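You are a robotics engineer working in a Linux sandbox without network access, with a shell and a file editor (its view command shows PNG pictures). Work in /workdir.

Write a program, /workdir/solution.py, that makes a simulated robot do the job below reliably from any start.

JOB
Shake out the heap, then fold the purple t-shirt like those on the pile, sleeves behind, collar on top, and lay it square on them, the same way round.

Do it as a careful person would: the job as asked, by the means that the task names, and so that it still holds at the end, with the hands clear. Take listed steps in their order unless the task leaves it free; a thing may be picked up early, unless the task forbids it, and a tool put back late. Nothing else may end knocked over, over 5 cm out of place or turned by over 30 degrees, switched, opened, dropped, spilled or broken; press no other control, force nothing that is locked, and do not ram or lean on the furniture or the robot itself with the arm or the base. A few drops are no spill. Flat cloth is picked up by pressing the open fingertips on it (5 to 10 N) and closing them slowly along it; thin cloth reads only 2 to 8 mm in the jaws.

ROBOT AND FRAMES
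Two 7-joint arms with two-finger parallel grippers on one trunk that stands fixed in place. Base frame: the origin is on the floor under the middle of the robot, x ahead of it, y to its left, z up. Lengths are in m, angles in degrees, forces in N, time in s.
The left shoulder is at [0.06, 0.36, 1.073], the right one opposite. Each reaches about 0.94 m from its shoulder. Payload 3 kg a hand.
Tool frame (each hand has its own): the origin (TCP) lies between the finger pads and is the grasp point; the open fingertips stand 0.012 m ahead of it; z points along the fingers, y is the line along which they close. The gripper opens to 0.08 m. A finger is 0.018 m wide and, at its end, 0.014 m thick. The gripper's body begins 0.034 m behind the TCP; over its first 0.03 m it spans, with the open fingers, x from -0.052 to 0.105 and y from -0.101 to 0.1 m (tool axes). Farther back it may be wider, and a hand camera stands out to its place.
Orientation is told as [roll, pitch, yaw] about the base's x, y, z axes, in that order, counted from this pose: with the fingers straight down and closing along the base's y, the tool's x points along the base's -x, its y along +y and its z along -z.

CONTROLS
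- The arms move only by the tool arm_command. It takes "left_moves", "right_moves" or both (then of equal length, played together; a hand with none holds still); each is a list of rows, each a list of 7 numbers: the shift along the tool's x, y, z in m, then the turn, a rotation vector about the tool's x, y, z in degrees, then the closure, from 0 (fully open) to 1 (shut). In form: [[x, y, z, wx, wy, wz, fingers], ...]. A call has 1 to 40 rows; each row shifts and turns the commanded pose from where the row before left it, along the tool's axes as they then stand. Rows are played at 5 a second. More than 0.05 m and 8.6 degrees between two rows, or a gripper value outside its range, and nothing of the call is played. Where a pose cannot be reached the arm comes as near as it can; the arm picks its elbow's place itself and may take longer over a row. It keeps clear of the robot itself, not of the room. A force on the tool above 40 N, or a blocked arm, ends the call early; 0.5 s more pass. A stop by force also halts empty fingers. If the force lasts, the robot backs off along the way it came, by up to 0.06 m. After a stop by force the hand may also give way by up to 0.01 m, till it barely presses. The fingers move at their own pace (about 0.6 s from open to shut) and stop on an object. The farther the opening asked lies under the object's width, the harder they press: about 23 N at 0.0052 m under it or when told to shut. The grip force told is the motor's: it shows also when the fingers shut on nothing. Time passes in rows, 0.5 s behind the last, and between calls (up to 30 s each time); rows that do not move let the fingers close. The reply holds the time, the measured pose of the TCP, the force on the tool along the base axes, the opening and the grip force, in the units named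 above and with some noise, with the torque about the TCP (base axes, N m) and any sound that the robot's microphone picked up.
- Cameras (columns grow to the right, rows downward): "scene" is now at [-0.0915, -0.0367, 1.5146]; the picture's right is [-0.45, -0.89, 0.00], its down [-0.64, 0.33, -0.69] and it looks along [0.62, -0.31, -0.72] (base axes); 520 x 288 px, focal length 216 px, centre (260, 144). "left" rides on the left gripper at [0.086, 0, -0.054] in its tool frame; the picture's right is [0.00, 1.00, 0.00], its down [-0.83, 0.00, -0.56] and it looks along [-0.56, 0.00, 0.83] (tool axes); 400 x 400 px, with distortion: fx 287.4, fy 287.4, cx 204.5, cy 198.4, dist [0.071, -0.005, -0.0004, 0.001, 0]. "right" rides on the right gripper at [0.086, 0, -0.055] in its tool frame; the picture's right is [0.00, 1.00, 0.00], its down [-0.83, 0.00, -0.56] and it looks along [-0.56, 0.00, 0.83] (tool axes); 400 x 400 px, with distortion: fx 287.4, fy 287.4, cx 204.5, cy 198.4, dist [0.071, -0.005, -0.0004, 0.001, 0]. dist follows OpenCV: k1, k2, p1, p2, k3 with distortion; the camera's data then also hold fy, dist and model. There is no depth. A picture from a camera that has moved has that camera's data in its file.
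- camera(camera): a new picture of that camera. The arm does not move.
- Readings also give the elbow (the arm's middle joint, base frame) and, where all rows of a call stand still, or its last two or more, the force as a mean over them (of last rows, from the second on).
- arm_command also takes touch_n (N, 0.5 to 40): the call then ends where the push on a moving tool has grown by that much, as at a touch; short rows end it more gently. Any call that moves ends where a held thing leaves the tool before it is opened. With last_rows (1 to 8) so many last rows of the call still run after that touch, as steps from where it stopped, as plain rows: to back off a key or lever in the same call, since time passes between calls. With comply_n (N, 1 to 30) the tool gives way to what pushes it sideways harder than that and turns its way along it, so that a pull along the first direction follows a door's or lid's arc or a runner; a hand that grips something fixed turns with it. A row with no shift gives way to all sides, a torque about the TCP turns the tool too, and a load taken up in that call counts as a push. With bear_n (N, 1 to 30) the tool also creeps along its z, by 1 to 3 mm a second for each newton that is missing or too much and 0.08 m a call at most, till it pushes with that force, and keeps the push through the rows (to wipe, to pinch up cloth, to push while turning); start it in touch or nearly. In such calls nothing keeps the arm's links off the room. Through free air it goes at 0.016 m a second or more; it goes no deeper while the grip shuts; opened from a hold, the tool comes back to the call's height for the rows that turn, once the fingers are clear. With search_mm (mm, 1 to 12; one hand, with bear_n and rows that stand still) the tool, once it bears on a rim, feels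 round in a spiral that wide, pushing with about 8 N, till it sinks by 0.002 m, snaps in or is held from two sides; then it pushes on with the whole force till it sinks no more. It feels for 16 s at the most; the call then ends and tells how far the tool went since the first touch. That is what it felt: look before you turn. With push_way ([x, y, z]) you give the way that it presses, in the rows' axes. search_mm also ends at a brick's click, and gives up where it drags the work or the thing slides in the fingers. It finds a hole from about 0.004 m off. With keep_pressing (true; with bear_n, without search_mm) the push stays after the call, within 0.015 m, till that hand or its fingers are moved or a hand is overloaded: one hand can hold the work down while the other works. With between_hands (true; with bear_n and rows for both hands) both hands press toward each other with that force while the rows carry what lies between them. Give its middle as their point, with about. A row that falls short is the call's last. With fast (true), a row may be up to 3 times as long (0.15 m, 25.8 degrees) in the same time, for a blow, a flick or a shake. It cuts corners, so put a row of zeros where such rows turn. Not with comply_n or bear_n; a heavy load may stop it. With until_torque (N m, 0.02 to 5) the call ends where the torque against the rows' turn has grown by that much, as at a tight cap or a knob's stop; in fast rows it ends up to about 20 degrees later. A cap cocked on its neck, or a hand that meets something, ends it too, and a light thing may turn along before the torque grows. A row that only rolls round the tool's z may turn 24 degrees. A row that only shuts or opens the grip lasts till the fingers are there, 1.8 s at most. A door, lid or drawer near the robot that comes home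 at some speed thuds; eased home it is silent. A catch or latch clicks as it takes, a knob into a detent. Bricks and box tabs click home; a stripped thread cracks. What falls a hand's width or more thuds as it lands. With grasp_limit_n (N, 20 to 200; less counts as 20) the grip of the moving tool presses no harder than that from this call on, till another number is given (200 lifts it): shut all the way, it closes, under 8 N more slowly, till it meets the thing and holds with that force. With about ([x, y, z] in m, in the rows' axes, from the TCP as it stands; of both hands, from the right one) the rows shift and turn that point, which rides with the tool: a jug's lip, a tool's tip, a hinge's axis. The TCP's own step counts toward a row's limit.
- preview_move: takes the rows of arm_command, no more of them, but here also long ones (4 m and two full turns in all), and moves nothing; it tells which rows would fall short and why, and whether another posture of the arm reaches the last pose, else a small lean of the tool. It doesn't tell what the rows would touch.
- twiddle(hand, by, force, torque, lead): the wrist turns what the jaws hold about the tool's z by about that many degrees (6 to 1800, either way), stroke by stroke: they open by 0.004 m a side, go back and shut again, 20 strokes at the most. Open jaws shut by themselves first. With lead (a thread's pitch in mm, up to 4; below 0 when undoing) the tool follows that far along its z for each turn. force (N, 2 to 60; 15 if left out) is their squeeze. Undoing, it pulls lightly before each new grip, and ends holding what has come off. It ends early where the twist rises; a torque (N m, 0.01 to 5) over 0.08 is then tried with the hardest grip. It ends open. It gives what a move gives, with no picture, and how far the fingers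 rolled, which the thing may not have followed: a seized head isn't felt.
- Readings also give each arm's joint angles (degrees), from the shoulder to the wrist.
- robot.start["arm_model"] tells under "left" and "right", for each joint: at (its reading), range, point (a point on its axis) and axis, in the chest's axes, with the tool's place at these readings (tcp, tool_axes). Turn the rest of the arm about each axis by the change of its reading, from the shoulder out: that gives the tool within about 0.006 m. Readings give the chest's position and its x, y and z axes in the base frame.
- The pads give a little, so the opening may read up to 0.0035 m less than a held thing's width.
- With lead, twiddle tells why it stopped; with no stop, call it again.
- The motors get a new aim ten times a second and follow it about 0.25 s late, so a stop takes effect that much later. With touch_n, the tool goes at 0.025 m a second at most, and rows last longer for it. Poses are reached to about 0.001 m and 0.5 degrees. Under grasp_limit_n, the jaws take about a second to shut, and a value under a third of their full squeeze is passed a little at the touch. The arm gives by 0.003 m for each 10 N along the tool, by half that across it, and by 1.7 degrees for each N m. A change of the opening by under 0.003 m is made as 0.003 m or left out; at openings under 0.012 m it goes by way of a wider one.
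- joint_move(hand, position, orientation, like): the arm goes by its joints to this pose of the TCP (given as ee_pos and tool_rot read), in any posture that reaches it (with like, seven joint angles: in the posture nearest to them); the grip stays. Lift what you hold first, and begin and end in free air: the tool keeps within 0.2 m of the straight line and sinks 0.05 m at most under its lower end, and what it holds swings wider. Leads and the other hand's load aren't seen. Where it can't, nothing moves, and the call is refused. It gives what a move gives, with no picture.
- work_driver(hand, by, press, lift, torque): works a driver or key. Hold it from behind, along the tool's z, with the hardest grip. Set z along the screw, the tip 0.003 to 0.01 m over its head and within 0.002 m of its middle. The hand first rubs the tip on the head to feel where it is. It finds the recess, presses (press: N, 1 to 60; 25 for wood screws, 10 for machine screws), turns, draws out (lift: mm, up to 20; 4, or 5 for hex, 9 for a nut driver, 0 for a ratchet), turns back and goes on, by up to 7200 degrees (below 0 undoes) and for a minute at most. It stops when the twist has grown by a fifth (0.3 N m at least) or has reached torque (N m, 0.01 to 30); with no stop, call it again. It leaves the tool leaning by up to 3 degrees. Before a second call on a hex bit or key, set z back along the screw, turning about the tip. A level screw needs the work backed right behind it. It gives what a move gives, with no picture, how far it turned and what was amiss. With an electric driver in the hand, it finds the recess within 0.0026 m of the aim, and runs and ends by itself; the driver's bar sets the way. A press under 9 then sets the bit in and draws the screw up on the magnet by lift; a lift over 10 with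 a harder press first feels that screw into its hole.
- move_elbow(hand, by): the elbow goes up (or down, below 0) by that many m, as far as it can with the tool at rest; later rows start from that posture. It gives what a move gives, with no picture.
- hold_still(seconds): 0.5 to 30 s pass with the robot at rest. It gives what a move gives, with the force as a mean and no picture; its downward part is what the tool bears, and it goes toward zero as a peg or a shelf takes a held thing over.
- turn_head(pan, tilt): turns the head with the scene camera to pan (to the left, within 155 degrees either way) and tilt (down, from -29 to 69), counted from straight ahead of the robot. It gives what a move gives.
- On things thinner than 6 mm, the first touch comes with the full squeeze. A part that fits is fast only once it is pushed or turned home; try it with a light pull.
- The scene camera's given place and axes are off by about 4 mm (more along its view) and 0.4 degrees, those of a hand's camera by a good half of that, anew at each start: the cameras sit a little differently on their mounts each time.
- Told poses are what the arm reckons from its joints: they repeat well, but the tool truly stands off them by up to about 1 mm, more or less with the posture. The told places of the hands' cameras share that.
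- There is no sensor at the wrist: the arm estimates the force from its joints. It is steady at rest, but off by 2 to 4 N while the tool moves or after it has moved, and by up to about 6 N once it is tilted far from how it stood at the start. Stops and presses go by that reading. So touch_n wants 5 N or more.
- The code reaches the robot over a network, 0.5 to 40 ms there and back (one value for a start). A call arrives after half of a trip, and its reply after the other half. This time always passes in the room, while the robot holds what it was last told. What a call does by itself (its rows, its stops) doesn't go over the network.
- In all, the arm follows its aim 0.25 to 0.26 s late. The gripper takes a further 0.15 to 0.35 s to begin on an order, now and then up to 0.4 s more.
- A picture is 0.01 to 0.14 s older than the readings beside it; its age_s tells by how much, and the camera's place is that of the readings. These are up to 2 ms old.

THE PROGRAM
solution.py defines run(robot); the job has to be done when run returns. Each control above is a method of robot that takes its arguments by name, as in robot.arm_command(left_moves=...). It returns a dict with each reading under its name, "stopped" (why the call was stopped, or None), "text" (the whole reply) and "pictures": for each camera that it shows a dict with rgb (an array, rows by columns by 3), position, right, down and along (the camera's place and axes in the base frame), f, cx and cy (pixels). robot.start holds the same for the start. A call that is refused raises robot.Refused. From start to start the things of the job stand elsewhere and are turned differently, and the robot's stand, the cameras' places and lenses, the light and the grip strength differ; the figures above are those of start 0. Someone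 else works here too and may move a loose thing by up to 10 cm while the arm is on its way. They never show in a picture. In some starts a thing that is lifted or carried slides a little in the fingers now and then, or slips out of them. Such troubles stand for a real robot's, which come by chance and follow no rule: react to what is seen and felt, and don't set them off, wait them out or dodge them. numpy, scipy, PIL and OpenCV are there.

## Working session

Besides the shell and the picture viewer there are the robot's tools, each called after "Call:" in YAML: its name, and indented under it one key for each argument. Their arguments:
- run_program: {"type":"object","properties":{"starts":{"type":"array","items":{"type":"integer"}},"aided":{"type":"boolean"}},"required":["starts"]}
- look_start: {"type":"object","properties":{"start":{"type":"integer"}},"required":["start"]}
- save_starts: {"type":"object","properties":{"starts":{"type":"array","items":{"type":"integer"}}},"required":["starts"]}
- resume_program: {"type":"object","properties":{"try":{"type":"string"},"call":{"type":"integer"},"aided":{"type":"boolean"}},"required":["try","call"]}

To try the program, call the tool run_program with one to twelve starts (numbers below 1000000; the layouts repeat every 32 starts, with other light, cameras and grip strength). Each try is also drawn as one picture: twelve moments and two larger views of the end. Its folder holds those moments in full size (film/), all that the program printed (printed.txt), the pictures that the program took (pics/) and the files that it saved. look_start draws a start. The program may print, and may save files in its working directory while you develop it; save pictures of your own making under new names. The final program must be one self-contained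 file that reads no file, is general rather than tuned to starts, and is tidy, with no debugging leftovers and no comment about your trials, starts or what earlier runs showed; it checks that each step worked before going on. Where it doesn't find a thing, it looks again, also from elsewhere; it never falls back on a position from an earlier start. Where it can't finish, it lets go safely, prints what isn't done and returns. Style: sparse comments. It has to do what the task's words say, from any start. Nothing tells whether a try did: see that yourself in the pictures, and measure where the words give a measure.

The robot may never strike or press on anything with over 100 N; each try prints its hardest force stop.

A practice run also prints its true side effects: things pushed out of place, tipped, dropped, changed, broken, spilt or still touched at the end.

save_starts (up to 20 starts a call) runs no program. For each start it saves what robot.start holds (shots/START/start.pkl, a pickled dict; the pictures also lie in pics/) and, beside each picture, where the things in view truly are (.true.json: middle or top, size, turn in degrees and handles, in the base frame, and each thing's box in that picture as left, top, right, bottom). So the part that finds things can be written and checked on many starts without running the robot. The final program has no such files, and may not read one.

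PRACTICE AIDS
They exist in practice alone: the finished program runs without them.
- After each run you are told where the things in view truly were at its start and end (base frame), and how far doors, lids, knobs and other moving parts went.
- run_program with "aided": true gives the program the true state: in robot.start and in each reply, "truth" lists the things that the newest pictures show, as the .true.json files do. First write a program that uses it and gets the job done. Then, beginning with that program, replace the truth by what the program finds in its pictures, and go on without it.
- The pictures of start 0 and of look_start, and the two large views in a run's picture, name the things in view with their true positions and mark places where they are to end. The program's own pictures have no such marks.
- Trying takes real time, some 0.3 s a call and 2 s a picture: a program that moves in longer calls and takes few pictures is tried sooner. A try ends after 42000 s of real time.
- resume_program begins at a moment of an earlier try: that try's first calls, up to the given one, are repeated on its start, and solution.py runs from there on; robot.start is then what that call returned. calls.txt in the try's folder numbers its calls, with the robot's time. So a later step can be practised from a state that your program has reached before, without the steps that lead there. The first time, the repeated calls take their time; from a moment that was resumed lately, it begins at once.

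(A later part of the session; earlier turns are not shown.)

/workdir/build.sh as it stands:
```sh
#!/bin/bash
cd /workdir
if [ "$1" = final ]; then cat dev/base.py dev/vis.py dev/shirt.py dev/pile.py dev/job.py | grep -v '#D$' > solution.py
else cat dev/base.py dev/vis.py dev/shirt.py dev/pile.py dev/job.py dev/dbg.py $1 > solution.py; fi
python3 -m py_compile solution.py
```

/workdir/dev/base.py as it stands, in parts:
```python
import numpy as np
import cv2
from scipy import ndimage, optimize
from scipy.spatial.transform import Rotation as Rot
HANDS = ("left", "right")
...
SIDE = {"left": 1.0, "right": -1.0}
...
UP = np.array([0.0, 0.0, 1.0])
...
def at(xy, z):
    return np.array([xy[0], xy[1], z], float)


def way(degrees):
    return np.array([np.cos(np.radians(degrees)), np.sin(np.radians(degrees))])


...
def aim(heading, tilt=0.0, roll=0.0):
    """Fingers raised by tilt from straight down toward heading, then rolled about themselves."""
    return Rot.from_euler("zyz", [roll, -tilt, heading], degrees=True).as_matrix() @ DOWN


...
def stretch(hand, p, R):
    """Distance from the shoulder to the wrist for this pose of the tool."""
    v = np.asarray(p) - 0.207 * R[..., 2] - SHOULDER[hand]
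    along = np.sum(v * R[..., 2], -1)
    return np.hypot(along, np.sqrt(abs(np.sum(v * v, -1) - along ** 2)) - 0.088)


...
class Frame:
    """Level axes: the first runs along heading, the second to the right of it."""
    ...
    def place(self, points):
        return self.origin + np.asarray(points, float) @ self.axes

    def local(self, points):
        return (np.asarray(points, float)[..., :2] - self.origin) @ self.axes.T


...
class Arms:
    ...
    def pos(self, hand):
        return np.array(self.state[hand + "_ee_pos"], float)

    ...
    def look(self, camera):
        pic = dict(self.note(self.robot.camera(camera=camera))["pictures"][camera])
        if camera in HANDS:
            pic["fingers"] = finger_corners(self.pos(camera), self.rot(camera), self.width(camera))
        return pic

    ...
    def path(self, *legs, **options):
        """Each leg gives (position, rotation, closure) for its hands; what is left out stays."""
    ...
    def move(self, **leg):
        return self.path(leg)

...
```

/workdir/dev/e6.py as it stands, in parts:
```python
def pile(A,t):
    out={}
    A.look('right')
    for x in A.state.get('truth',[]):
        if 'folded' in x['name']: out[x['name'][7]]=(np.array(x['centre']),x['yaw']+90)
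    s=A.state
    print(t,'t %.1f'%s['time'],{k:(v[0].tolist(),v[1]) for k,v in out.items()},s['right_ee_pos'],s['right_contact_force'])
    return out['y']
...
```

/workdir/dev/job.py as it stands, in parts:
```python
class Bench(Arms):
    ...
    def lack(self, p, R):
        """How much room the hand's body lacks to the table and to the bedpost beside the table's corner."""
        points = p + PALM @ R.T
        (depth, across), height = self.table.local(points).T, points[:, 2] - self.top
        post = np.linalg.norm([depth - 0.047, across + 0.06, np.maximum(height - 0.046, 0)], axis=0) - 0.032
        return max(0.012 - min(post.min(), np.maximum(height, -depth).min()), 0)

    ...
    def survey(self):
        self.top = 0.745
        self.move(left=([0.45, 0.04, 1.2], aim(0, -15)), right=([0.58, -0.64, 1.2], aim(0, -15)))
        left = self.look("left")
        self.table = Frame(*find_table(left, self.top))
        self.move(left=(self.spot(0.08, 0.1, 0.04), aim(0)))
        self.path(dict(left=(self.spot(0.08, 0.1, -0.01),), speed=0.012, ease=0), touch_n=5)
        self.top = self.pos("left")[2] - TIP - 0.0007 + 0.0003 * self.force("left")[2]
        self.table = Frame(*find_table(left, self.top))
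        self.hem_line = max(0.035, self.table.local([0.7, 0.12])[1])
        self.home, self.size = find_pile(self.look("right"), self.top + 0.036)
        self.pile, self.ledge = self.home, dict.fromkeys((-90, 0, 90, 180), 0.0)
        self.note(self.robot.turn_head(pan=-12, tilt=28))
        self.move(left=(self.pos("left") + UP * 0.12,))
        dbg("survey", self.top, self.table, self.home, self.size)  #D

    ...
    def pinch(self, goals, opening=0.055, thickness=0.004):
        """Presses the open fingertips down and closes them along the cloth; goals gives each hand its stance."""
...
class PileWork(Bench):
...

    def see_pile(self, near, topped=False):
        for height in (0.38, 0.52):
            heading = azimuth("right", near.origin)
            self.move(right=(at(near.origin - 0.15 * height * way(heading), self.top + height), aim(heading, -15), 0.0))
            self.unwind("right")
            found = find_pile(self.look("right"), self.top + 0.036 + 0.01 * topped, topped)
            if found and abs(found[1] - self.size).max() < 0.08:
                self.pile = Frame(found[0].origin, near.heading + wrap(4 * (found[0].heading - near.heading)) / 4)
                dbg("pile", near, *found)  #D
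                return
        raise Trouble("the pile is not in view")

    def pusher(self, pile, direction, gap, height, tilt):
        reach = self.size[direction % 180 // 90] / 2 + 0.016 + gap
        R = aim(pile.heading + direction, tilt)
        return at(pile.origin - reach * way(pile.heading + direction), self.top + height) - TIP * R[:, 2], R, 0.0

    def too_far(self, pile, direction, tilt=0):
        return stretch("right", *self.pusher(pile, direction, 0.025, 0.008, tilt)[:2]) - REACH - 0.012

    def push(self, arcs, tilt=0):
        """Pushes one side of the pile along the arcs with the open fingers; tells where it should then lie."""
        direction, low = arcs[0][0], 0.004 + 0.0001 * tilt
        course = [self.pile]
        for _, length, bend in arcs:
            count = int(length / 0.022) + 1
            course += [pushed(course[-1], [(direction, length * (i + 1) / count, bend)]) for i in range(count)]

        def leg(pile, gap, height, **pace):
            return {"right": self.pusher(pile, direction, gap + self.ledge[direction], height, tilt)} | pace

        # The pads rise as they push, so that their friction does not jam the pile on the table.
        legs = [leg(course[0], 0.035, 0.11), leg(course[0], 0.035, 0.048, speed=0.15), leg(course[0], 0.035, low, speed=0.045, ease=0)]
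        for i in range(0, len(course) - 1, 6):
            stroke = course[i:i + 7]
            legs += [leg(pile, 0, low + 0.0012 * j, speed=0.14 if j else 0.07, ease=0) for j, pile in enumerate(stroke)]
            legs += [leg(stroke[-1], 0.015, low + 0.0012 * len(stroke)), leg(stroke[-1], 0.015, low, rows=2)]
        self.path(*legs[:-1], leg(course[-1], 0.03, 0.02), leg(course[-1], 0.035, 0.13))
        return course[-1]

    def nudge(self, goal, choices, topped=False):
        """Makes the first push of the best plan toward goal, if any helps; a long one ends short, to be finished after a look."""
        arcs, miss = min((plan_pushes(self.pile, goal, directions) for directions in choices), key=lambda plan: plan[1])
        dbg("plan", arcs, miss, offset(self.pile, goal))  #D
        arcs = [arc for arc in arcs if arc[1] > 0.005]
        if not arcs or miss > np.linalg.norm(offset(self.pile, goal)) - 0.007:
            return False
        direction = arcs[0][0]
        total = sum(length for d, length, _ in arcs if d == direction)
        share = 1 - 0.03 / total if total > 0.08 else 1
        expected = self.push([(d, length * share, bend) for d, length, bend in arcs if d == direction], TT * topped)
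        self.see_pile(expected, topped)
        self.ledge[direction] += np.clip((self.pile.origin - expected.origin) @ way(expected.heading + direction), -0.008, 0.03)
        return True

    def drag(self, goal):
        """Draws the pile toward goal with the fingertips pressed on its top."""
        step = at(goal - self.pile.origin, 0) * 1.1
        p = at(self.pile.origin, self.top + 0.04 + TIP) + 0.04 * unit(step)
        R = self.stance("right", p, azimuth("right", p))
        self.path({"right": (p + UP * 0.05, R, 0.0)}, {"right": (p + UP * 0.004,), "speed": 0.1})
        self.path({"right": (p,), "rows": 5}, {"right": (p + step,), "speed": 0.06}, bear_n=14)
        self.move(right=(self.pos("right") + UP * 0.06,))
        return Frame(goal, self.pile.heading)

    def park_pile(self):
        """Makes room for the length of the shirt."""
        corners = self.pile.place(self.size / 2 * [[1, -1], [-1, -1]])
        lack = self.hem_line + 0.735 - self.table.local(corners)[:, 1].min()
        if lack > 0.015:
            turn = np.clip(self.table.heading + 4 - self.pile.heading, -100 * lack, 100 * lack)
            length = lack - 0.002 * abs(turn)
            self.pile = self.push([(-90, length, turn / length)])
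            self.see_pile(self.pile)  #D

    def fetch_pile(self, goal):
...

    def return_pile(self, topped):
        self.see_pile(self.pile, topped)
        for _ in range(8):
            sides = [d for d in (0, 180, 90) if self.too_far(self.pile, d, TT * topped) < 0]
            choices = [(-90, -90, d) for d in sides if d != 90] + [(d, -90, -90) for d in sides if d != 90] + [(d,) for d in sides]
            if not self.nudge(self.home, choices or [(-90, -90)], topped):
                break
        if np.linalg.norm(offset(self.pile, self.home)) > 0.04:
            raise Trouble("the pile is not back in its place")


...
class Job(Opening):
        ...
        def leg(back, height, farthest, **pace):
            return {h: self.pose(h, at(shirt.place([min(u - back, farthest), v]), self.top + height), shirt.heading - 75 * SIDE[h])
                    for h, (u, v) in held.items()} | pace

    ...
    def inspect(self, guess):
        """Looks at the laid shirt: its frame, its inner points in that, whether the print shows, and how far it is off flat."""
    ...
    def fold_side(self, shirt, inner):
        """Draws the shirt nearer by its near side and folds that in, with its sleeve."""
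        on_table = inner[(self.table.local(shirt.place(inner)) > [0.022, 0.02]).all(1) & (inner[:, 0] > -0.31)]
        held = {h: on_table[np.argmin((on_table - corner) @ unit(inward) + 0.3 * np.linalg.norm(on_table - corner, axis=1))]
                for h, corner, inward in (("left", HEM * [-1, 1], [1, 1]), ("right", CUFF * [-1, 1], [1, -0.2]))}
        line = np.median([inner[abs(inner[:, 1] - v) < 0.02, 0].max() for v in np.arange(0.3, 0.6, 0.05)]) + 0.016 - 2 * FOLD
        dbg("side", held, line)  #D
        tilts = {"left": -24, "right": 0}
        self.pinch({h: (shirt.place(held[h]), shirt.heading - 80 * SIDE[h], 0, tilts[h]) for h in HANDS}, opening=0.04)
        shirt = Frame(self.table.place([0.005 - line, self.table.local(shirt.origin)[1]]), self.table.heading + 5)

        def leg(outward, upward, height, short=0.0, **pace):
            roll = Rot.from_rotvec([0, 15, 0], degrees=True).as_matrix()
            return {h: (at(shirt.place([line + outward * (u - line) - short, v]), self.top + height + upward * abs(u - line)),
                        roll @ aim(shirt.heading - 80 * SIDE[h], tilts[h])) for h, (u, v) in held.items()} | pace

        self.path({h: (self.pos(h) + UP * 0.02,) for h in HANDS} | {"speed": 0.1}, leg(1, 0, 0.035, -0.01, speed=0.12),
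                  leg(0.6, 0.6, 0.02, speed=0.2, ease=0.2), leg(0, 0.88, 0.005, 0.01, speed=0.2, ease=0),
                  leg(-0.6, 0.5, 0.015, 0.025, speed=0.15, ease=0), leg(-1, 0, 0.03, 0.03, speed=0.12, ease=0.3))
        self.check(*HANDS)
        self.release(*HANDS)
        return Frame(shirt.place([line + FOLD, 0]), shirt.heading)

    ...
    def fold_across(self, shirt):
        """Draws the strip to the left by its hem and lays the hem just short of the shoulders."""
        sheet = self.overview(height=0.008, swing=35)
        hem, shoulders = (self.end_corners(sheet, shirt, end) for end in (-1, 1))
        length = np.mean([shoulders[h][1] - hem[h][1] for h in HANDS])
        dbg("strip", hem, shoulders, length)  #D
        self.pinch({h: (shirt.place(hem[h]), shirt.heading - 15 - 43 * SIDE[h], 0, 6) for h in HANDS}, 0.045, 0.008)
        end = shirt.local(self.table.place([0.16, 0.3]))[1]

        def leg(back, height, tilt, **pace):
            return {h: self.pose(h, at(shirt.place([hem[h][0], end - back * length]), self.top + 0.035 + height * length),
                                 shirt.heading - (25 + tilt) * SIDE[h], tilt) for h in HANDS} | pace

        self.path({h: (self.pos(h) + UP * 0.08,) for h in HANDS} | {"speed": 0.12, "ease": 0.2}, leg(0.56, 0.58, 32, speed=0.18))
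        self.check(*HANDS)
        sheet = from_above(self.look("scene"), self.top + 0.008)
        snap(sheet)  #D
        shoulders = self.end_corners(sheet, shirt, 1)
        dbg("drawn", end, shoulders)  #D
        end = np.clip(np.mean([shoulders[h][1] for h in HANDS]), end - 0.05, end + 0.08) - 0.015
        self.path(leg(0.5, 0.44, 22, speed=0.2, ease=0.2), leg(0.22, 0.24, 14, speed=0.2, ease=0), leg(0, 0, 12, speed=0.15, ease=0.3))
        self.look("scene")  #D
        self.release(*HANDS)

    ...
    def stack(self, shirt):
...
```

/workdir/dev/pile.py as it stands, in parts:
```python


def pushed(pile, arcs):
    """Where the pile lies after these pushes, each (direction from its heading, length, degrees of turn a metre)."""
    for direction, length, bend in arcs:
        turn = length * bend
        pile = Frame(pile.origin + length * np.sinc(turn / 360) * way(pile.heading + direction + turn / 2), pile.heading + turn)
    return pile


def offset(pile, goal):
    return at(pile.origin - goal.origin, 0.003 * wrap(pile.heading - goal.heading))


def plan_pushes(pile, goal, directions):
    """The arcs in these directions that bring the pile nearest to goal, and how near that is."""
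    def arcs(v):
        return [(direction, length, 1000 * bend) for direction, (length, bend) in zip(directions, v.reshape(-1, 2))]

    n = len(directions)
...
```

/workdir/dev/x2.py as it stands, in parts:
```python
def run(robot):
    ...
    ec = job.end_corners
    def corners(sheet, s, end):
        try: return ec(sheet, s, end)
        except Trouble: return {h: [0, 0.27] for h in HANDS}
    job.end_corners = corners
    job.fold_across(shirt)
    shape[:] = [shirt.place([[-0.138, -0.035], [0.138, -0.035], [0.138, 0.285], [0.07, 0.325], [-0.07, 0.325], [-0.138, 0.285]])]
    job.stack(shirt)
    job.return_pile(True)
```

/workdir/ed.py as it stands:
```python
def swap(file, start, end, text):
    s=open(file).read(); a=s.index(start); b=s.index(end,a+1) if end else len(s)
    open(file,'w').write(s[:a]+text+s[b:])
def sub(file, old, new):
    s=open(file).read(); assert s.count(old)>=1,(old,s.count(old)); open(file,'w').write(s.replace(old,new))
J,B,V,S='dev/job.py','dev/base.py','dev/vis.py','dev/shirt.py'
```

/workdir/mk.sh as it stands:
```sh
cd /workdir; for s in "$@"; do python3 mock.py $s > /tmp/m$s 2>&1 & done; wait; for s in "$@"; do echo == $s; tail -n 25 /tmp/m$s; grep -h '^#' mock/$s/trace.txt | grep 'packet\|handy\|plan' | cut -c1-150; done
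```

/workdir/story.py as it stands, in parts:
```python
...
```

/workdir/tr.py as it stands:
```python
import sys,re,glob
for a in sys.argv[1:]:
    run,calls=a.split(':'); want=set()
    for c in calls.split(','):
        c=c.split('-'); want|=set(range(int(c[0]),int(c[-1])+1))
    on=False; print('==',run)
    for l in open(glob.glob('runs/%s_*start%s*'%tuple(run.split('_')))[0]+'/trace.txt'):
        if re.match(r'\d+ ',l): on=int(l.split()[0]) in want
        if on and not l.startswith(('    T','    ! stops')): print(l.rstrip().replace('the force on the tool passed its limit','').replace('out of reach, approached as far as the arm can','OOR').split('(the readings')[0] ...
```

View /workdir/pics/m.png

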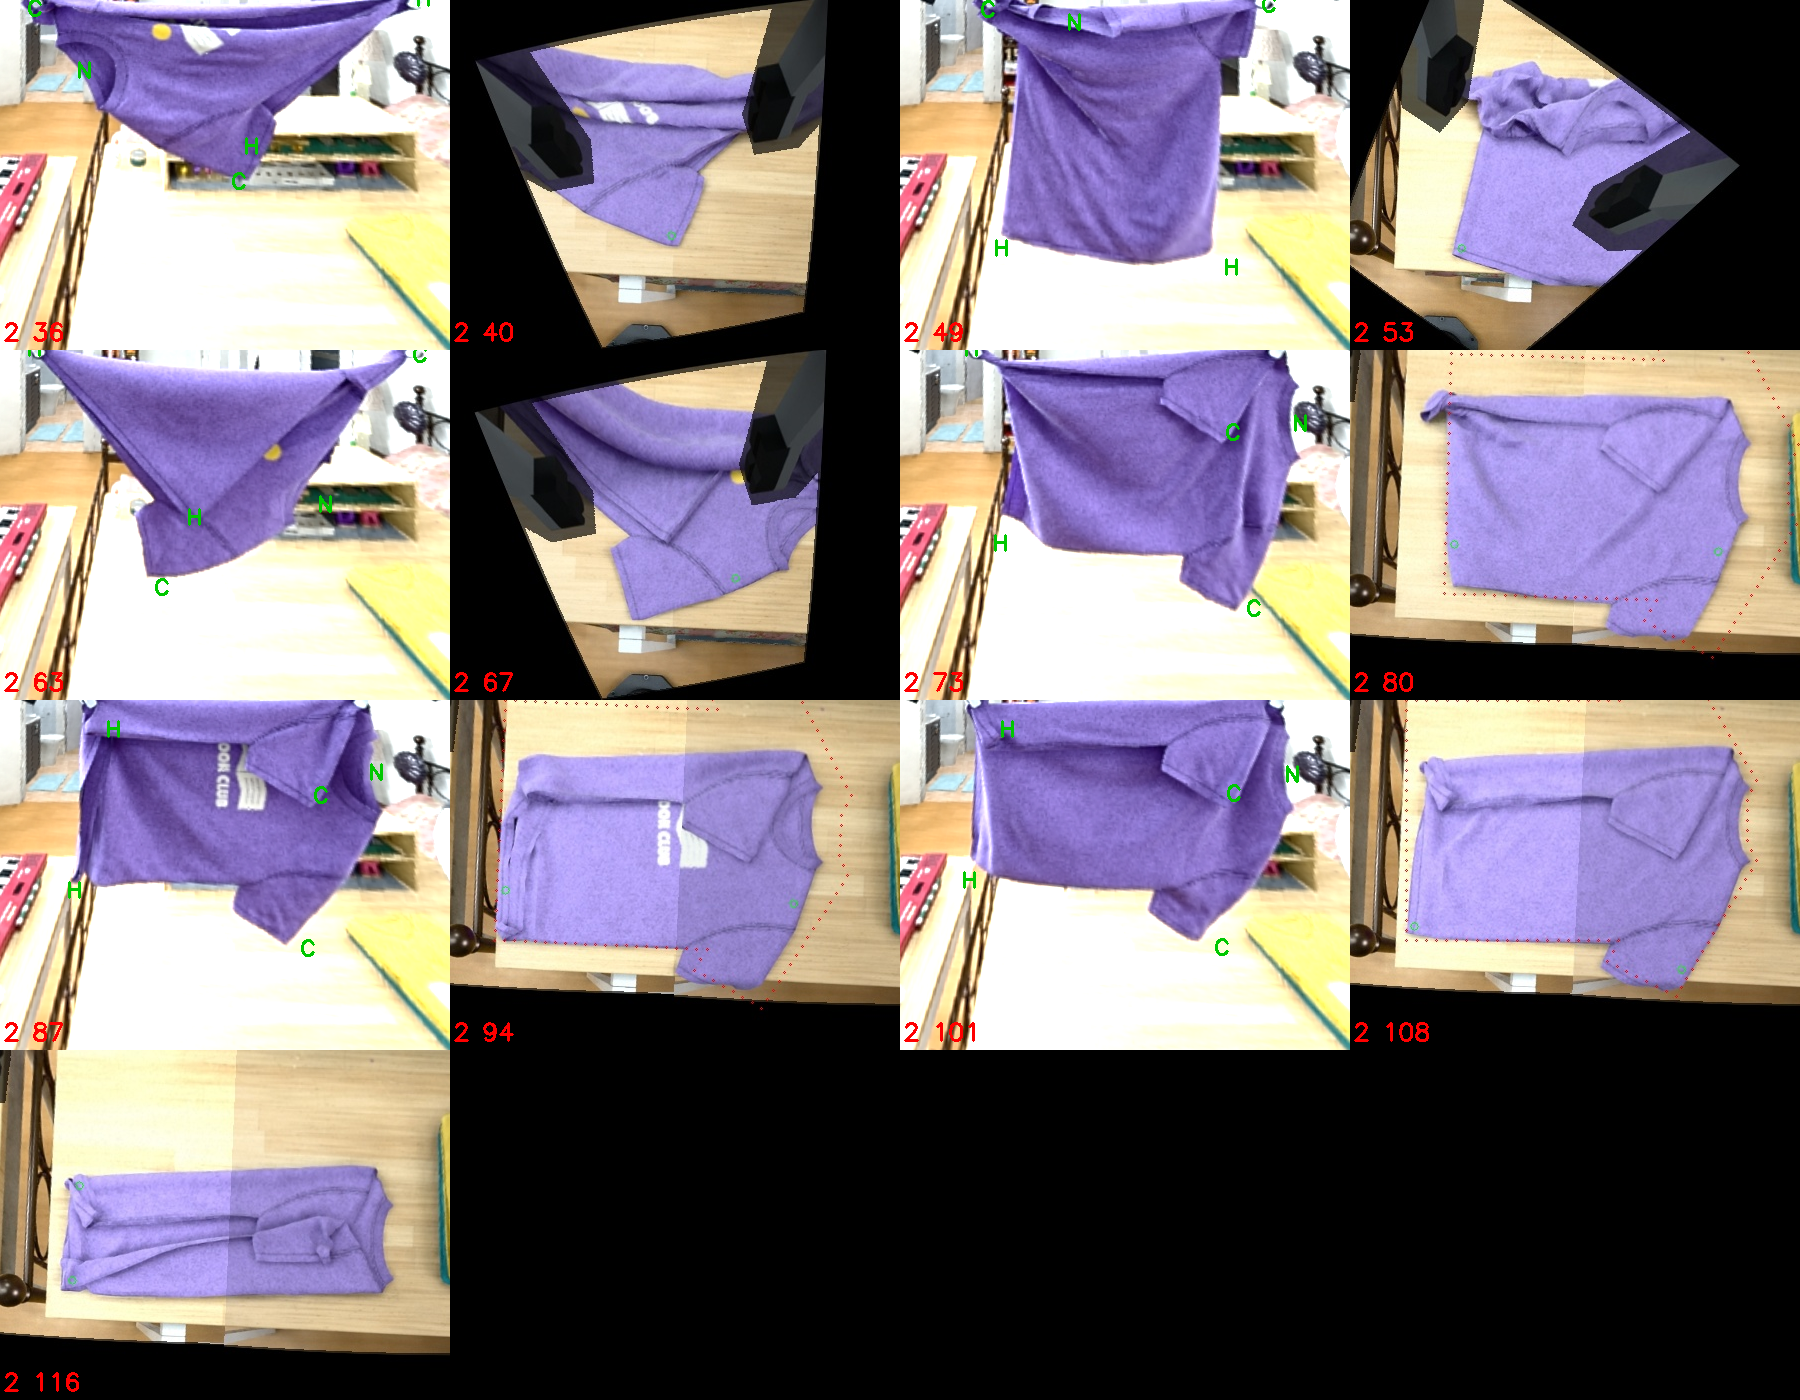

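View /workdir/start0/pics/000_scene.png

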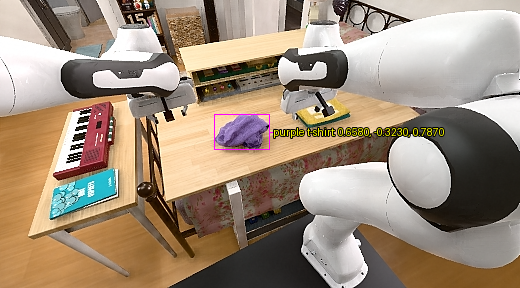

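```bash
cd /workdir && cat > /tmp/e.py <<'EOF'
from ed import *
sub(J,"TT * topped","7 * topped")
swap(J,"        self.path({\"right\": (p + UP * 0.05, R, 0.0)}","        return Frame(goal, self.pile.heading)",'''        self.path({"right": (p + UP * 0.06, R, 0.0)}, {"right": (p + UP * 0.01,), "speed": 0.1})
        self.path({"right": (p - UP * 0.01,), "speed": 0.012, "ease": 0}, touch_n=5)
        with contextlib.suppress(Trouble):
            self.path({"rows": 3}, {"right": (self.pos("right") + step,), "speed": 0.06}, bear_n=14)
        self.move(right=(self.pos("right") + UP * 0.06,))
''')
sub(B,"import numpy as np\nimport cv2\n","import contextlib\n\nimport cv2\nimport numpy as np\n")
sub(J,'''        self.path(*legs[:-1], leg(course[-1], 0.03, 0.02), leg(course[-1], 0.035, 0.13))
        return course[-1]
''','''        try:
            self.path(*legs[:-1], leg(course[-1], 0.03, 0.02), leg(course[-1], 0.035, 0.13))
        except Trouble:
            back = self.pos("right") - at(0.015 * way(self.pile.heading + direction), 0)
            self.path({"right": (back,)}, {"right": (back + UP * 0.12,)})
            return self.see_pile(course[len(course) // 2])
        self.see_pile(course[-1])
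        self.ledge[direction] += np.clip((self.pile.origin - course[-1].origin) @ way(self.pile.heading + direction), -0.008, 0.03)
''')
sub(J,'''    def push(self, arcs, tilt=0):
        """Pushes one side of the pile along the arcs with the open fingers; tells where it should then lie."""
        direction, low = arcs[0][0], 0.004 + 0.0001 * tilt
''','''    def push(self, arcs):
        """Pushes one side of the pile along the arcs with the open fingers and sees where it went."""
        direction, low = arcs[0][0], 0.0045
''')
sub(J,"gap + self.ledge[direction], height, tilt)}","gap + self.ledge[direction], height)}")
sub(J,'''    def pusher(self, pile, direction, gap, height, tilt):
        reach = self.size[direction % 180 // 90] / 2 + 0.016 + gap
        R = aim(pile.heading + direction, tilt)
''','''    def pusher(self, pile, direction, gap, height):
        reach = self.size[direction % 180 // 90] / 2 + 0.016 + gap
        R = aim(pile.heading + direction, 7 if self.topped or direction == 0 else 0)
''')
sub(J,'''    def too_far(self, pile, direction, tilt=0):
        return stretch("right", *self.pusher(pile, direction, 0.025, 0.008, tilt)[:2])''','''    def too_far(self, pile, direction):
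        return stretch("right", *self.pusher(pile, direction, 0.025, 0.008)[:2])''')
sub(J,"def see_pile(self, near, topped=False):","def see_pile(self, near):")
sub(J,"0.036 + 0.01 * topped, topped)","0.036 + 0.01 * self.topped, self.topped)")
sub(J,"def nudge(self, goal, choices, topped=False):","def nudge(self, goal, choices):")
swap(J,"        expected = self.push(","        return True","        self.push([(d, length * share, bend) for d, length, bend in arcs if d == direction])\n")
sub(J,'''            self.pile = self.push([(-90, length, turn / length)])
            self.see_pile(self.pile)  #D
''','''            self.push([(-90, length, turn / length)])
''')
sub(J,'''    def return_pile(self, topped):
        self.see_pile(self.pile, topped)''','''    def return_pile(self):
        self.see_pile(self.pile)''')
sub(J,"self.too_far(self.pile, d, 7 * topped)","self.too_far(self.pile, d)")
sub(J,"choices or [(-90, -90)], topped)","choices or [(-90, -90)])")
sub(J,"self.pile, self.ledge = self.home, dict.fromkeys((-90, 0, 90, 180), 0.0)","self.pile, self.ledge, self.topped = self.home, dict.fromkeys((-90, 0, 90, 180), 0.0), False")
sub(J,"        job.return_pile(True)","        job.topped = True\n        job.return_pile()")
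sub(J,"> [0.022, 0.02]","> [0.03, 0.02]")
sub(J,'''        self.pinch({h: (shirt.place(hem[h]), shirt.heading - 15 - 43 * SIDE[h], 0, 6) for h in HANDS}, 0.045, 0.008)''',
'''        self.pinch({h: (shirt.place(hem[h]), shirt.heading + 5 - 65 * SIDE[h], 0, 15 - 3 * SIDE[h]) for h in HANDS}, 0.045, 0.008)''')
sub(J,"shirt.heading - (25 + tilt) * SIDE[h], tilt)","shirt.heading + 5 - (45 + tilt / 2) * SIDE[h], tilt)")
sub(J,'''        return max(0.012 - min(post.min(), np.maximum(height, -depth).min()), 0)''','''        return max(0.007 - post.min(), 0.012 - np.maximum(height, -depth).min(), 0)''')
EOF
python3 - < /tmp/e.py && sed -i 's/job.return_pile(True)/job.topped = True; job.return_pile()/' dev/x2.py && cat > dev/x4.py <<'EOF'


_run = run
def run(robot):
    if robot.start["time"] < 1:
        return _run(robot)
    job = Job(robot)
    job.top, job.table = 0.7487, Frame([0.4569, 0.1022], -2.5)
    job.home, job.size = Frame([0.6746, -0.6748], 9.7), np.array([0.3449, 0.2737])
    job.pile, job.ledge, job.topped = Frame([0.6941, -0.829], 3.4), dict.fromkeys((-90, 0, 90, 180), 0.0), False
    job.hem_line = max(0.035, job.table.local([0.7, 0.12])[1])
    try:
        shirt, inner, printed, error = job.inspect(Frame([0.749, 0.0771], -0.1))
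        shirt = job.fold_side(shirt, inner)
        job.fold_across(shirt)
        job.stack(shirt)
        job.topped = True
        job.return_pile()
    except Trouble as e:
        print("not done", e)
        job.look("scene")
EOF
./build.sh dev/x4.py && bash mk.sh 0 1 2; nproc; free -g
```

```text
== 0
again: the shirt did not open out
again: the shirt would not lie flat
not done: the shirt would not lie flat
end 290.99999999999227 Frame([0.7073,-0.8312],-0.7) ((0.709, -0.791), -4) [-0.2915,-0.8507] [0.1619,-0.2548]
== 1
again: the shirt did not open out
again: the shirt would not lie flat
not done: the shirt would not lie flat
end 281.79999999999274 Frame([0.7535,-0.7557],6.2) ((0.737, -0.573), 4) [-0.249,-0.8428] [0.2088,-0.2396]
== 2
again: the shirt did not open out
again: the shirt would not lie flat
not done: the shirt would not lie flat
end 230.99999999999523 Frame([0.8275,-0.76],8.5) ((0.786, -0.505), 10) [-0.2648,-0.865] [0.1763,-0.2775]
2
               total        used        free      shared  buff/cache   available
Mem:               3           0           3           0           0           3
Swap:              0           0           0
```

```bash
cd /workdir && ./build.sh dev/x2.py && bash mk.sh 0 1; ./build.sh dev/x4.py; head -20 runs/012_start2/calls.txt; grep -n '^108\|^ *108' runs/012_start2/calls.txt
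```

```text
== 0
Traceback (most recent call last):
  File "/workdir/mock.py", line 101, in <module>
    m=Mock(); run(m); print('end',m.t,_f(m.P),LAY[2:],_f(m.P.local(m.x).min(0)),_f(m.P.local(m.x).max(0)))
              ~~~^^^
  File "<string>", line 1081, in run
  File "<string>", line 670, in return_pile
  File "<string>", line 585, in see_pile
Trouble: the pile is not in view
# packet {left:[-0.1125,0.2761],right:[0.1195,0.2711]} {left:[-0.1172,-0.016],right:[0.1188,-0.0169]} 0.3106
# handy 0.8913 Frame([0.5142,-0.4782],20.0)
# plan [[90,0.1616,112.3],[90,0.1259,20.74]] 0.0047 [0.0637,-0.2785,-0.0623]
# plan [[90,0.0293,73.84],[90,0.0004,0.1835]] 0.0037 [0.0128,-0.027,-0.0065]
# plan [[180,0.0031,0.9348]] 0.0003 [0.003,0.0008,-0.0001]
== 1
16 ['right REACH 0.72']
17 ['right REACH 0.71', 'right REACH 0.72']
end 140.40000000000043 Frame([0.7405,-0.5738],4.1) ((0.737, -0.573), 4) [-0.036,-0.3734] [0.3343,-0.2079]
# packet {left:[-0.1145,0.2742],right:[0.1175,0.2735]} {left:[-0.1181,-0.0146],right:[0.1181,-0.0168]} 0.3099
# handy 0.8587 Frame([0.5638,-0.4422],38.0)
# plan [[90,0.2009,160],[90,0.0213,-11.62]] 0.0062 [0.091,-0.198,-0.0954]
# plan [[90,0.0297,135.4],[90,0,0.107]] 0.0058 [0.0215,-0.0209,-0.0122]
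# plan [[180,0.0049,9.033]] 0.0004 [0.0036,0.0032,-0.0004]
# plan [[-90,0.1505,-150.6],[-90,0.0182,-18.28],[0,0.1039,-104]] 0.0052 [-0.1739,0.1342,0.1015]
# plan [[0,0.1109,-119.6],[-90,0.0389,-41.99],[-90,0,-0]] 0.0035 [-0.1114,0.0151,0.0448]
# plan [[0,0.0322,-65.31],[-90,0.0389,-78.86],[-90,0,-0]] 0.0023 [-0.0356,0.034,0.0158]
# plan [[0,0.0001,-0.3254],[-90,0.0389,-77.43],[-90,0,-0.0715]] 0.0018 [-0.0039,0.0386,0.0093]
# plan [[0,0.0001,-0.279]] 0.0006 [-0,-0.0005,0.0003]
1 2.2 s arm_command
2 2.2 s camera
3 4.1 s arm_command
4 7.0 s arm_command
5 7.2 s camera
6 8.4 s turn_head
7 9.4 s arm_command
8 15.7 s arm_command
9 17.0 s arm_command
10 17.0 s camera
11 19.4 s arm_command
12 19.4 s camera
13 19.4 s camera
14 21.7 s arm_command
15 23.8 s arm_command
16 29.3 s arm_command
17 29.3 s camera
18 33.5 s arm_command
19 36.4 s arm_command
20 36.4 s camera
108:108 183.3 s camera
```

Call:
run_program:
  starts: [0,1,3,4,6,7]
  aided: true

```text
start 0: the program ran to its end; ended at 320 s after 166 calls; force stops 0; side effects: none; picture: runs/018_start0/film.png
truly, at the start (base frame, m): purple t-shirt middle [0.658, -0.323, 0.787], its own corners (two of the hem, then the upper outer ends) [[0.717, -0.422, 0.746], [0.702, -0.36, 0.745], [0.769, -0.252, 0.755], [0.734, -0.335, 0.745]], the middle of its top edge [0.642, -0.247, 0.767], 13% lying open
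truly, at the end (base frame, m): purple t-shirt middle [0.696, -0.791, 0.805], its own corners (two of the hem, then the upper outer ends) [[0.807, -0.682, 0.791], [0.75, -0.856, 0.829], [0.658, -0.84, 0.848], [0.809, -0.71, 0.785]], the middle of its top edge [0.704, -0.912, 0.83], 21% lying open; folded yellow t-shirt middle [0.723, -0.747, 0.773], turned -89.0 degrees; folded teal t-shirt middle [0.728, -0.742, 0.753], turned -90.0 degrees; paperback book middle [0.669, 0.4, 0.736], turned -89.0 degrees; paperback book middle [0.671, 0.397, 0.725], turned -93.0 degrees
truly, parts that move: high A sharp key turns from 0 (shut) to 5 (open) degrees: -0 at the start, -0 to -0 on the way, -0 at the end; top C key turns from 0 (shut) to 5 (open) degrees: -0 at the start, -0 to -0 on the way, -0 at the end; high B key turns from 0 (shut) to 5 (open) degrees: -0 at the start, -0 to -0 on the way, -0 at the end; high E key turns from 0 (shut) to 5 (open) degrees: -0 at the start, -0 to -0 on the way, -0 at the end; middle B key turns from 0 (shut) to 5 (open) degrees: -0 at the start, -0 to -0 on the way, -0 at the end

start 1: the program ran to its end; ended at 130 s after 80 calls; force stops 0; side effects: tee pile was pushed out of place; club tee is still touched; picture: runs/018_start1/film.png
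truly, at the start (base frame, m): purple t-shirt middle [0.673, -0.25, 0.784], its own corners (two of the hem, then the upper outer ends) [[0.539, -0.204, 0.744], [0.674, -0.232, 0.744], [0.586, -0.325, 0.745], [0.605, -0.171, 0.743]], the middle of its top edge [0.812, -0.262, 0.751], 13% lying open; folded yellow t-shirt middle [0.715, -0.555, 0.772], turned -89.0 degrees; folded teal t-shirt middle [0.72, -0.561, 0.752], turned -92.0 degrees
truly, at the end (base frame, m): purple t-shirt middle [0.558, -0.098, 1.401], its own corners (two of the hem, then the upper outer ends) [[0.536, -0.468, 1.41], [0.537, -0.295, 1.266], [0.556, 0.083, 1.272], [0.539, 0.003, 1.399]], the middle of its top edge [0.555, 0.123, 1.373], 16% lying open
truly, parts that move: high A sharp key turns from 0 (shut) to 5 (open) degrees: -0 at the start, -0 to -0 on the way, -0 at the end; high G sharp key turns from 0 (shut) to 5 (open) degrees: -0 at the start, -0 to -0 on the way, -0 at the end; top C key turns from 0 (shut) to 5 (open) degrees: -0 at the start, -0 to -0 on the way, -0 at the end; high B key turns from 0 (shut) to 5 (open) degrees: -0 at the start, -0 to -0 on the way, -0 at the end; high F key turns from 0 (shut) to 5 (open) degrees: -0 at the start, -0 to -0 on the way, -0 at the end; high E key turns from 0 (shut) to 5 (open) degrees: -0 at the start, -0 to -0 on the way, -0 at the end; middle B key turns from 0 (shut) to 5 (open) degrees: -0 at the start, -0 to -0 on the way, -0 at the end
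again: the shirt did not open out
again: the shirt did not open out
not done: the shirt did not open out

start 3: the program ran to its end; ended at 171 s after 85 calls; force stops 0; side effects: tee pile was pushed out of place; club tee is still touched; picture: runs/018_start3/film.png
truly, at the start (base frame, m): purple t-shirt middle [0.638, -0.305, 0.797], its own corners (two of the hem, then the upper outer ends) [[0.702, -0.402, 0.756], [0.684, -0.34, 0.756], [0.745, -0.229, 0.765], [0.715, -0.314, 0.756]], the middle of its top edge [0.619, -0.231, 0.778], 13% lying open
truly, at the end (base frame, m): purple t-shirt middle [0.54, -0.151, 1.418], its own corners (two of the hem, then the upper outer ends) [[0.469, -0.618, 1.485], [0.569, -0.156, 1.473], [0.558, 0.188, 1.484], [0.52, -0.21, 1.149]], the middle of its top edge [0.558, 0.093, 1.364], 18% lying open
again: the shirt did not open out
again: the shirt did not open out
not done: the shirt did not open out

start 4: the program ran to its end; ended at 409 s after 216 calls; force stops 0; side effects: none; picture: runs/018_start4/film.png
truly, at the start (base frame, m): purple t-shirt middle [0.689, -0.244, 0.783], its own corners (two of the hem, then the upper outer ends) [[0.548, -0.233, 0.744], [0.686, -0.227, 0.743], [0.623, -0.339, 0.745], [0.604, -0.184, 0.743]], the middle of its top edge [0.827, -0.222, 0.751], 13% lying open
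truly, at the end (base frame, m): purple t-shirt middle [0.744, -0.587, 0.8], its own corners (two of the hem, then the upper outer ends) [[0.875, -0.411, 0.785], [0.855, -0.594, 0.789], [0.717, -0.62, 0.839], [0.854, -0.506, 0.782]], the middle of its top edge [0.741, -0.733, 0.768], 24% lying open; folded yellow t-shirt middle [0.771, -0.564, 0.771], turned -81.0 degrees; folded teal t-shirt middle [0.775, -0.556, 0.751], turned -82.0 degrees; paperback book middle [0.613, 0.465, 0.734], turned -82.0 degrees; paperback book middle [0.615, 0.462, 0.723], turned -86.0 degrees
truly, parts that move: high A sharp key turns from 0 (shut) to 5 (open) degrees: -0 at the start, -0 to -0 on the way, -0 at the end; high G sharp key turns from 0 (shut) to 5 (open) degrees: -0 at the start, -0 to -0 on the way, -0 at the end; high F sharp key turns from 0 (shut) to 5 (open) degrees: -0 at the start, -0 to -0 on the way, -0 at the end; high D sharp key turns from 0 (shut) to 5 (open) degrees: -0 at the start, -0 to -0 on the way, -0 at the end; top C key turns from 0 (shut) to 5 (open) degrees: -0 at the start, -0 to -0 on the way, -0 at the end; high B key turns from 0 (shut) to 5 (open) degrees: -0 at the start, -0 to -0 on the way, -0 at the end; high C sharp key turns from 0 (shut) to 5 (open) degrees: -0 at the start, -0 to -0 on the way, -0 at the end; high A key turns from 0 (shut) to 5 (open) degrees: -0 at the start, -0 to -0 on the way, -0 at the end
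again: the shirt did not open out
not done: the pile is not back in its place

start 6: the program ran to its end; ended at 302 s after 161 calls; force stops 0; side effects: tee pile was pushed out of place; picture: runs/018_start6/film.png
truly, at the start (base frame, m): purple t-shirt middle [0.635, -0.282, 0.781], its own corners (two of the hem, then the upper outer ends) [[0.762, -0.218, 0.741], [0.647, -0.295, 0.741], [0.643, -0.167, 0.742], [0.74, -0.289, 0.741]], the middle of its top edge [0.529, -0.373, 0.749], 13% lying open
truly, at the end (base frame, m): purple t-shirt middle [0.642, -0.293, 0.743], its own corners (two of the hem, then the upper outer ends) [[0.722, 0.069, 0.746], [0.448, 0.063, 0.741], [0.377, -0.476, 0.687], [0.632, -0.484, 0.753]], the middle of its top edge [0.697, -0.594, 0.741], 75% lying open
truly, parts that move: high A sharp key turns from 0 (shut) to 5 (open) degrees: -0 at the start, -0 to -0 on the way, -0 at the end; high G sharp key turns from 0 (shut) to 5 (open) degrees: -0 at the start, -0 to -0 on the way, -0 at the end; high F sharp key turns from 0 (shut) to 5 (open) degrees: -0 at the start, -0 to -0 on the way, -0 at the end; high D sharp key turns from 0 (shut) to 5 (open) degrees: -0 at the start, -0 to -0 on the way, -0 at the end; top C key turns from 0 (shut) to 5 (open) degrees: -0 at the start, -0 to -0 on the way, -0 at the end; high B key turns from 0 (shut) to 5 (open) degrees: -0 at the start, -0 to -0 on the way, -0 at the end; high C sharp key turns from 0 (shut) to 5 (open) degrees: -0 at the start, -0 to -0 on the way, -0 at the end; high A key turns from 0 (shut) to 5 (open) degrees: -0 at the start, -0 to -0 on the way, -0 at the end
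again: the shirt did not open out
again: the shirt is not in view
again: the shirt would not lie flat
not done: the shirt would not lie flat

start 7: the program ran to its end; ended at 286 s after 157 calls; force stops 0; side effects: tee pile was pushed out of place; club tee is still touched; picture: runs/018_start7/film.png
truly, at the start (base frame, m): purple t-shirt middle [0.656, -0.231, 0.778], its own corners (two of the hem, then the upper outer ends) [[0.641, -0.346, 0.737], [0.668, -0.287, 0.737], [0.787, -0.244, 0.746], [0.708, -0.288, 0.737]], the middle of its top edge [0.689, -0.162, 0.759], 13% lying open
truly, at the end (base frame, m): purple t-shirt middle [0.546, -0.173, 1.217], its own corners (two of the hem, then the upper outer ends) [[0.517, 0.154, 1.457], [0.535, 0.184, 1.045], [0.507, -0.255, 0.848], [0.549, -0.453, 1.455]], the middle of its top edge [0.556, -0.405, 1.122], 9% lying open
truly, parts that move: high A sharp key turns from 0 (shut) to 5 (open) degrees: -0 at the start, -0 to -0 on the way, -0 at the end; high G sharp key turns from 0 (shut) to 5 (open) degrees: -0 at the start, -0 to -0 on the way, -0 at the end; high F sharp key turns from 0 (shut) to 5 (open) degrees: -0 at the start, -0 to -0 on the way, -0 at the end; high D sharp key turns from 0 (shut) to 5 (open) degrees: -0 at the start, -0 to -0 on the way, -0 at the end; top C key turns from 0 (shut) to 5 (open) degrees: -0 at the start, -0 to -0 on the way, -0 at the end; high B key turns from 0 (shut) to 5 (open) degrees: -0 at the start, -0 to -0 on the way, -0 at the end; high C sharp key turns from 0 (shut) to 5 (open) degrees: -0 at the start, -0 to -0 on the way, -0 at the end; high A key turns from 0 (shut) to 5 (open) degrees: -0 at the start,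 -0 to -0 on the way, -0 at the end
again: the shirt did not open out
again: the shirt did not open out
not done: the shirt did not open out
```

Call:
resume_program:
  try: "012_start2"
  call: 108
  aided: true

```text
start 2: the program ran to its end; ended at 222 s after 22 calls; force stops 0; side effects: tee pile was pushed out of place; picture: runs/019_start2/film.png
truly, at the start (base frame, m): purple t-shirt middle [0.673, -0.313, 0.793], its own corners (two of the hem, then the upper outer ends) [[0.789, -0.321, 0.751], [0.729, -0.298, 0.751], [0.678, -0.182, 0.76], [0.727, -0.258, 0.751]], the middle of its top edge [0.602, -0.284, 0.773], 13% lying open; folded yellow t-shirt middle [0.682, -0.672, 0.779], turned -81.0 degrees; folded teal t-shirt middle [0.686, -0.673, 0.759], turned -84.0 degrees
truly, at the end (base frame, m): purple t-shirt middle [0.598, -0.135, 0.763], its own corners (two of the hem, then the upper outer ends) [[0.528, -0.237, 0.805], [0.675, -0.258, 0.758], [0.56, -0.19, 0.755], [0.534, -0.22, 0.759]], the middle of its top edge [0.623, -0.295, 0.752], 27% lying open; yellow bulb middle [1.109, -0.249, 0.779], turned -93.0 degrees; purple bulb middle [1.106, -0.297, 0.779], turned -93.0 degrees; pink bulb middle [1.104, -0.344, 0.779], turned -93.0 degrees
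truly, parts that move: high A sharp key turns from 0 (shut) to 5 (open) degrees: -0 at the start, -0 to -0 on the way, -0 at the end; high G sharp key turns from 0 (shut) to 5 (open) degrees: -0 at the start, -0 to -0 on the way, -0 at the end; high F sharp key turns from 0 (shut) to 5 (open) degrees: -0 at the start, -0 to -0 on the way, -0 at the end; top C key turns from 0 (shut) to 5 (open) degrees: -0 at the start, -0 to -0 on the way, -0 at the end; high B key turns from 0 (shut) to 5 (open) degrees: -0 at the start, -0 to -0 on the way, -0 at the end; high F key turns from 0 (shut) to 5 (open) degrees: -0 at the start, -0 to -0 on the way, -0 at the end; high E key turns from 0 (shut) to 5 (open) degrees: -0 at the start, -0 to -0 on the way, -0 at the end; middle A sharp key turns from 0 (shut) to 5 (open) degrees: -0 at the start, -0 to -0 on the way, -0 at the end
not done the left hand fell short
```

```bash
cd /workdir; ls -l --time-style=full-iso runs/018_start*/film.png runs/019_start2/film.png | awk '{print $7,$9}'; python3 story.py 5 018_0 018_4 && cp pics/m.png pics/m1.png; python3 tr.py 019_2:1-30 | cut -c1-190
```

```text
00:00:00.000000000 runs/018_start0/film.png
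00:00:00.000000000 runs/018_start1/film.png
00:00:00.000000000 runs/018_start3/film.png
00:00:00.000000000 runs/018_start4/film.png
00:00:00.000000000 runs/018_start6/film.png
00:00:00.000000000 runs/018_start7/film.png
00:00:00.000000000 runs/019_start2/film.png
== 019_2
1 184.3 overview<inspect
    l [0.5514,-0.0415,1.198] [-0,8,-3] F [0.5,-0.3,-0.2] w 0.0799 0.0 e [0.21,0.26,1.34] q [31,20,9,72,2,94,37]
    r [0.532,-0.4816,1.198] [0,8,-2] F [-0.2,-0.2,1.8] w 0.0799 0.1 e [0.09,-0.41,1.4] q [30,-11,-40,108,-8,89,-6]
2 186.3 unwind<overview<inspect
    l [0.5513,-0.0414,1.198] [-0,8,-3] F [0.8,0.3,-0.2] w 0.0799 0.0 e [0.21,0.26,1.34] q [31,20,9,72,2,94,37]
    r [0.5317,-0.4821,1.197] [0,8,-2] F [1.3,-1.5,-0.5] w 0.0799 0.0 e [0.1,-0.37,1.4] q [-14,-8,0,108,-1,88,-11]
3 186.3 look<view<overview ['left']
4 186.3 look<view<overview ['right']
# flat Frame([0.749,0.0771],-0.1) Frame([0.7488,0.058],-2.1) [0.0054,0.0109,0.0178] [0.1316,0.1393,0.147,0.1567,0.1663,0.1708] 0
# side {left:[-0.2108,0.0058],right:[-0.2669,0.5482]} -0.1174
5 189.2 pinch<fold_side
    l [0.5367,0.0558,0.7701] [-0,24,-82] F [1.7,0,2.2] w 0.0401 0.1 e [0.29,0.22,1.26] q [28,40,10,107,-28,55,-25]
    r [0.461,-0.4802,0.7682] [0,0,78] F [0.4,-0.2,2.1] w 0.0401 0.0 e [0.24,-0.41,1.34] q [-13,20,-3,150,5,10,-98]
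6 192.2 grip<pinch<fold_side
    l [0.5369,0.0585,0.7664] [0,24,-82] F [4.4,-0.4,5.3] w 0.0044 8.3 e [0.29,0.22,1.26] q [28,40,9,107,-29,54,-25]
    r [0.4611,-0.4811,0.7647] [0,0,78] F [1.4,-0.7,4.7] w 0.0024 7.1 e [0.24,-0.41,1.34] q [-13,21,-2,150,5,9,-98]
7 193.9 grip<squeeze<pinch
    l [0.5367,0.0585,0.7664] [0,24,-82] F [4.8,0.3,5.3] w 0.0044 7.7 e [0.29,0.22,1.26] q [28,40,9,107,-29,54,-25]
    r [0.461,-0.4814,0.7647] [0,0,78] F [1.6,-0.6,4.6] w 0.0027 7.1 e [0.24,-0.41,1.34] q [-13,21,-2,150,5,9,-98]
8 198.9 fold_side
    l [0.5236,0.0573,0.7768] [-17,26,-85] F [1.6,-0.2,0.7] w 0.0041 8.1 e [0.31,0.23,1.24] q [24,44,14,98,-18,71,-34]
    r [0.6033,-0.4824,0.7769] [15,2,82] F [-0.8,0,1.9] w 0.0027 7.1 e [0.31,-0.39,1.28] q [-6,36,-6,112,1,47,-94]
9 200.6 release<fold_side
    l [0.5239,0.0577,0.8572] [-17,26,-85] F [1.5,0.3,-0.1] w 0.0401 0.0 e [0.28,0.24,1.28] q [22,35,15,100,-16,77,-36]
    r [0.6028,-0.4824,0.8566] [15,2,82] F [-0.7,-1.1,-0.5] w 0.0394 0.1 e [0.27,-0.39,1.32] q [-6,26,-7,114,-0,55,-94]
10 202.6 overview<fold_across
    l [0.5515,-0.0423,1.198] [-0,8,-2] F [3.3,0.2,-0.2] w 0.0799 0.1 e [0.21,0.26,1.34] q [30,20,11,72,1,94,38]
    r [0.532,-0.4818,1.198] [0,8,-2] F [-0.6,-0.7,1.5] w 0.0796 0.0 e [0.09,-0.38,1.4] q [-2,-9,-11,108,-3,88,-10]
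11 204.6 unwind<overview<fold_across
    l [0.5518,-0.0419,1.198] [-0,8,-2] F [2.9,0.5,-0.3] w 0.0799 0.1 e [0.21,0.26,1.34] q [29,20,11,72,1,95,37]
    r [0.532,-0.4823,1.198] [0,8,-2] F [1.1,0.6,2] w 0.0796 0.0 e [0.1,-0.35,1.4] q [-44,-10,27,108,3,88,-15]
12 204.6 look<view<overview ['left']
13 204.6 look<view<overview ['right']
# strip {left:[-0.121,0.0111],right:[0.0865,0.0262]} {left:[-0.1173,0.6139],right:[0.1295,0.6006]} 0.5886
14 208.1 pinch<fold_across
    l [0.4752,0.0522,0.7729] [-0,-12,-57] F [2.4,1.2,1.9] w 0.0439 0.1 e [0.25,0.24,1.31] q [28,28,8,138,10,3,-32]
    r [0.6847,0.0401,0.7731] [-0,-18,72] F [-0.4,-1.3,4.7] w 0.0445 0.0 e [0.36,-0.28,1.18] q [7,58,28,87,-22,28,-34]
15 211.3 grip<pinch<fold_across
    l [0.4767,0.0513,0.7669] [0,-12,-58] F [4.2,0.7,5.8] w 0.0044 26.9 e [0.25,0.24,1.31] q [28,29,8,138,10,2,-32]
    r [0.6848,0.0402,0.7722] [0,-18,72] F [-1,-1.5,5.5] w 0.0078 4.2 e [0.36,-0.28,1.18] q [7,58,28,87,-21,28,-34]
16 213.1 grip<squeeze<pinch
    l [0.4762,0.0517,0.7669] [0,-12,-58] F [3.8,0.5,5.9] w 0.0044 27.6 e [0.25,0.24,1.31] q [28,29,8,138,10,2,-32]
    r [0.6844,0.0397,0.7724] [0,-18,72] F [0,-0.7,5.1] w 0.0075 4.1 e [0.36,-0.28,1.18] q [7,58,28,87,-21,28,-34]
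17 216.1 fold_across
    l [0.4749,0.12,1.122] [-0,-32,-54] F [1.7,0.1,-0.6] w 0.0041 27.5 e [-0.01,0.37,1.39] q [21,-26,7,147,30,34,-47]
    r [0.6809,0.1298,1.122] [-0,-32,68] F [0.3,-0.7,-1.1] w 0.0031 28.6 e [0.29,-0.28,1.29] q [5,36,41,79,-9,45,-29]
18 216.1 look<fold_across ['scene']
# drawn 0.2709 {left:[-0.099,0.3324],right:[0.1502,0.3112]}
19 220.3 fold_across
    l [0.4929,-0.2466,0.7854] [0,-12,-44] F [1.7,3,0.4] w 0.0041 27.5 e [0.28,0.15,1.19] q [37,55,21,85,-34,34,31]
    r [0.701,-0.2347,0.7848] [-0,-12,59] F [-0.2,0.3,2.7] w 0.0031 27.7 e [0.33,-0.4,1.25] q [-15,44,25,108,-17,24,-41]
20 220.3 look<fold_across ['scene']
21 221.9 release<fold_across
    l [0.4929,-0.246,0.8043] [0,-12,-44] F [3,0.4,0.2] w 0.0401 0.2 e [0.28,0.16,1.2] q [37,53,22,86,-33,35,31]
    r [0.6998,-0.2351,0.8289] [-0,-12,59] F [0.1,-1.1,-0.5] w 0.0398 0.1 e [0.31,-0.4,1.27] q [-18,39,28,110,-15,28,-42]
    ! left hand OOR: row 5 (row 5: the arm would meet the other arm; short by 0.026 m and 0.0 degrees)
22 221.9 look ['scene']
```

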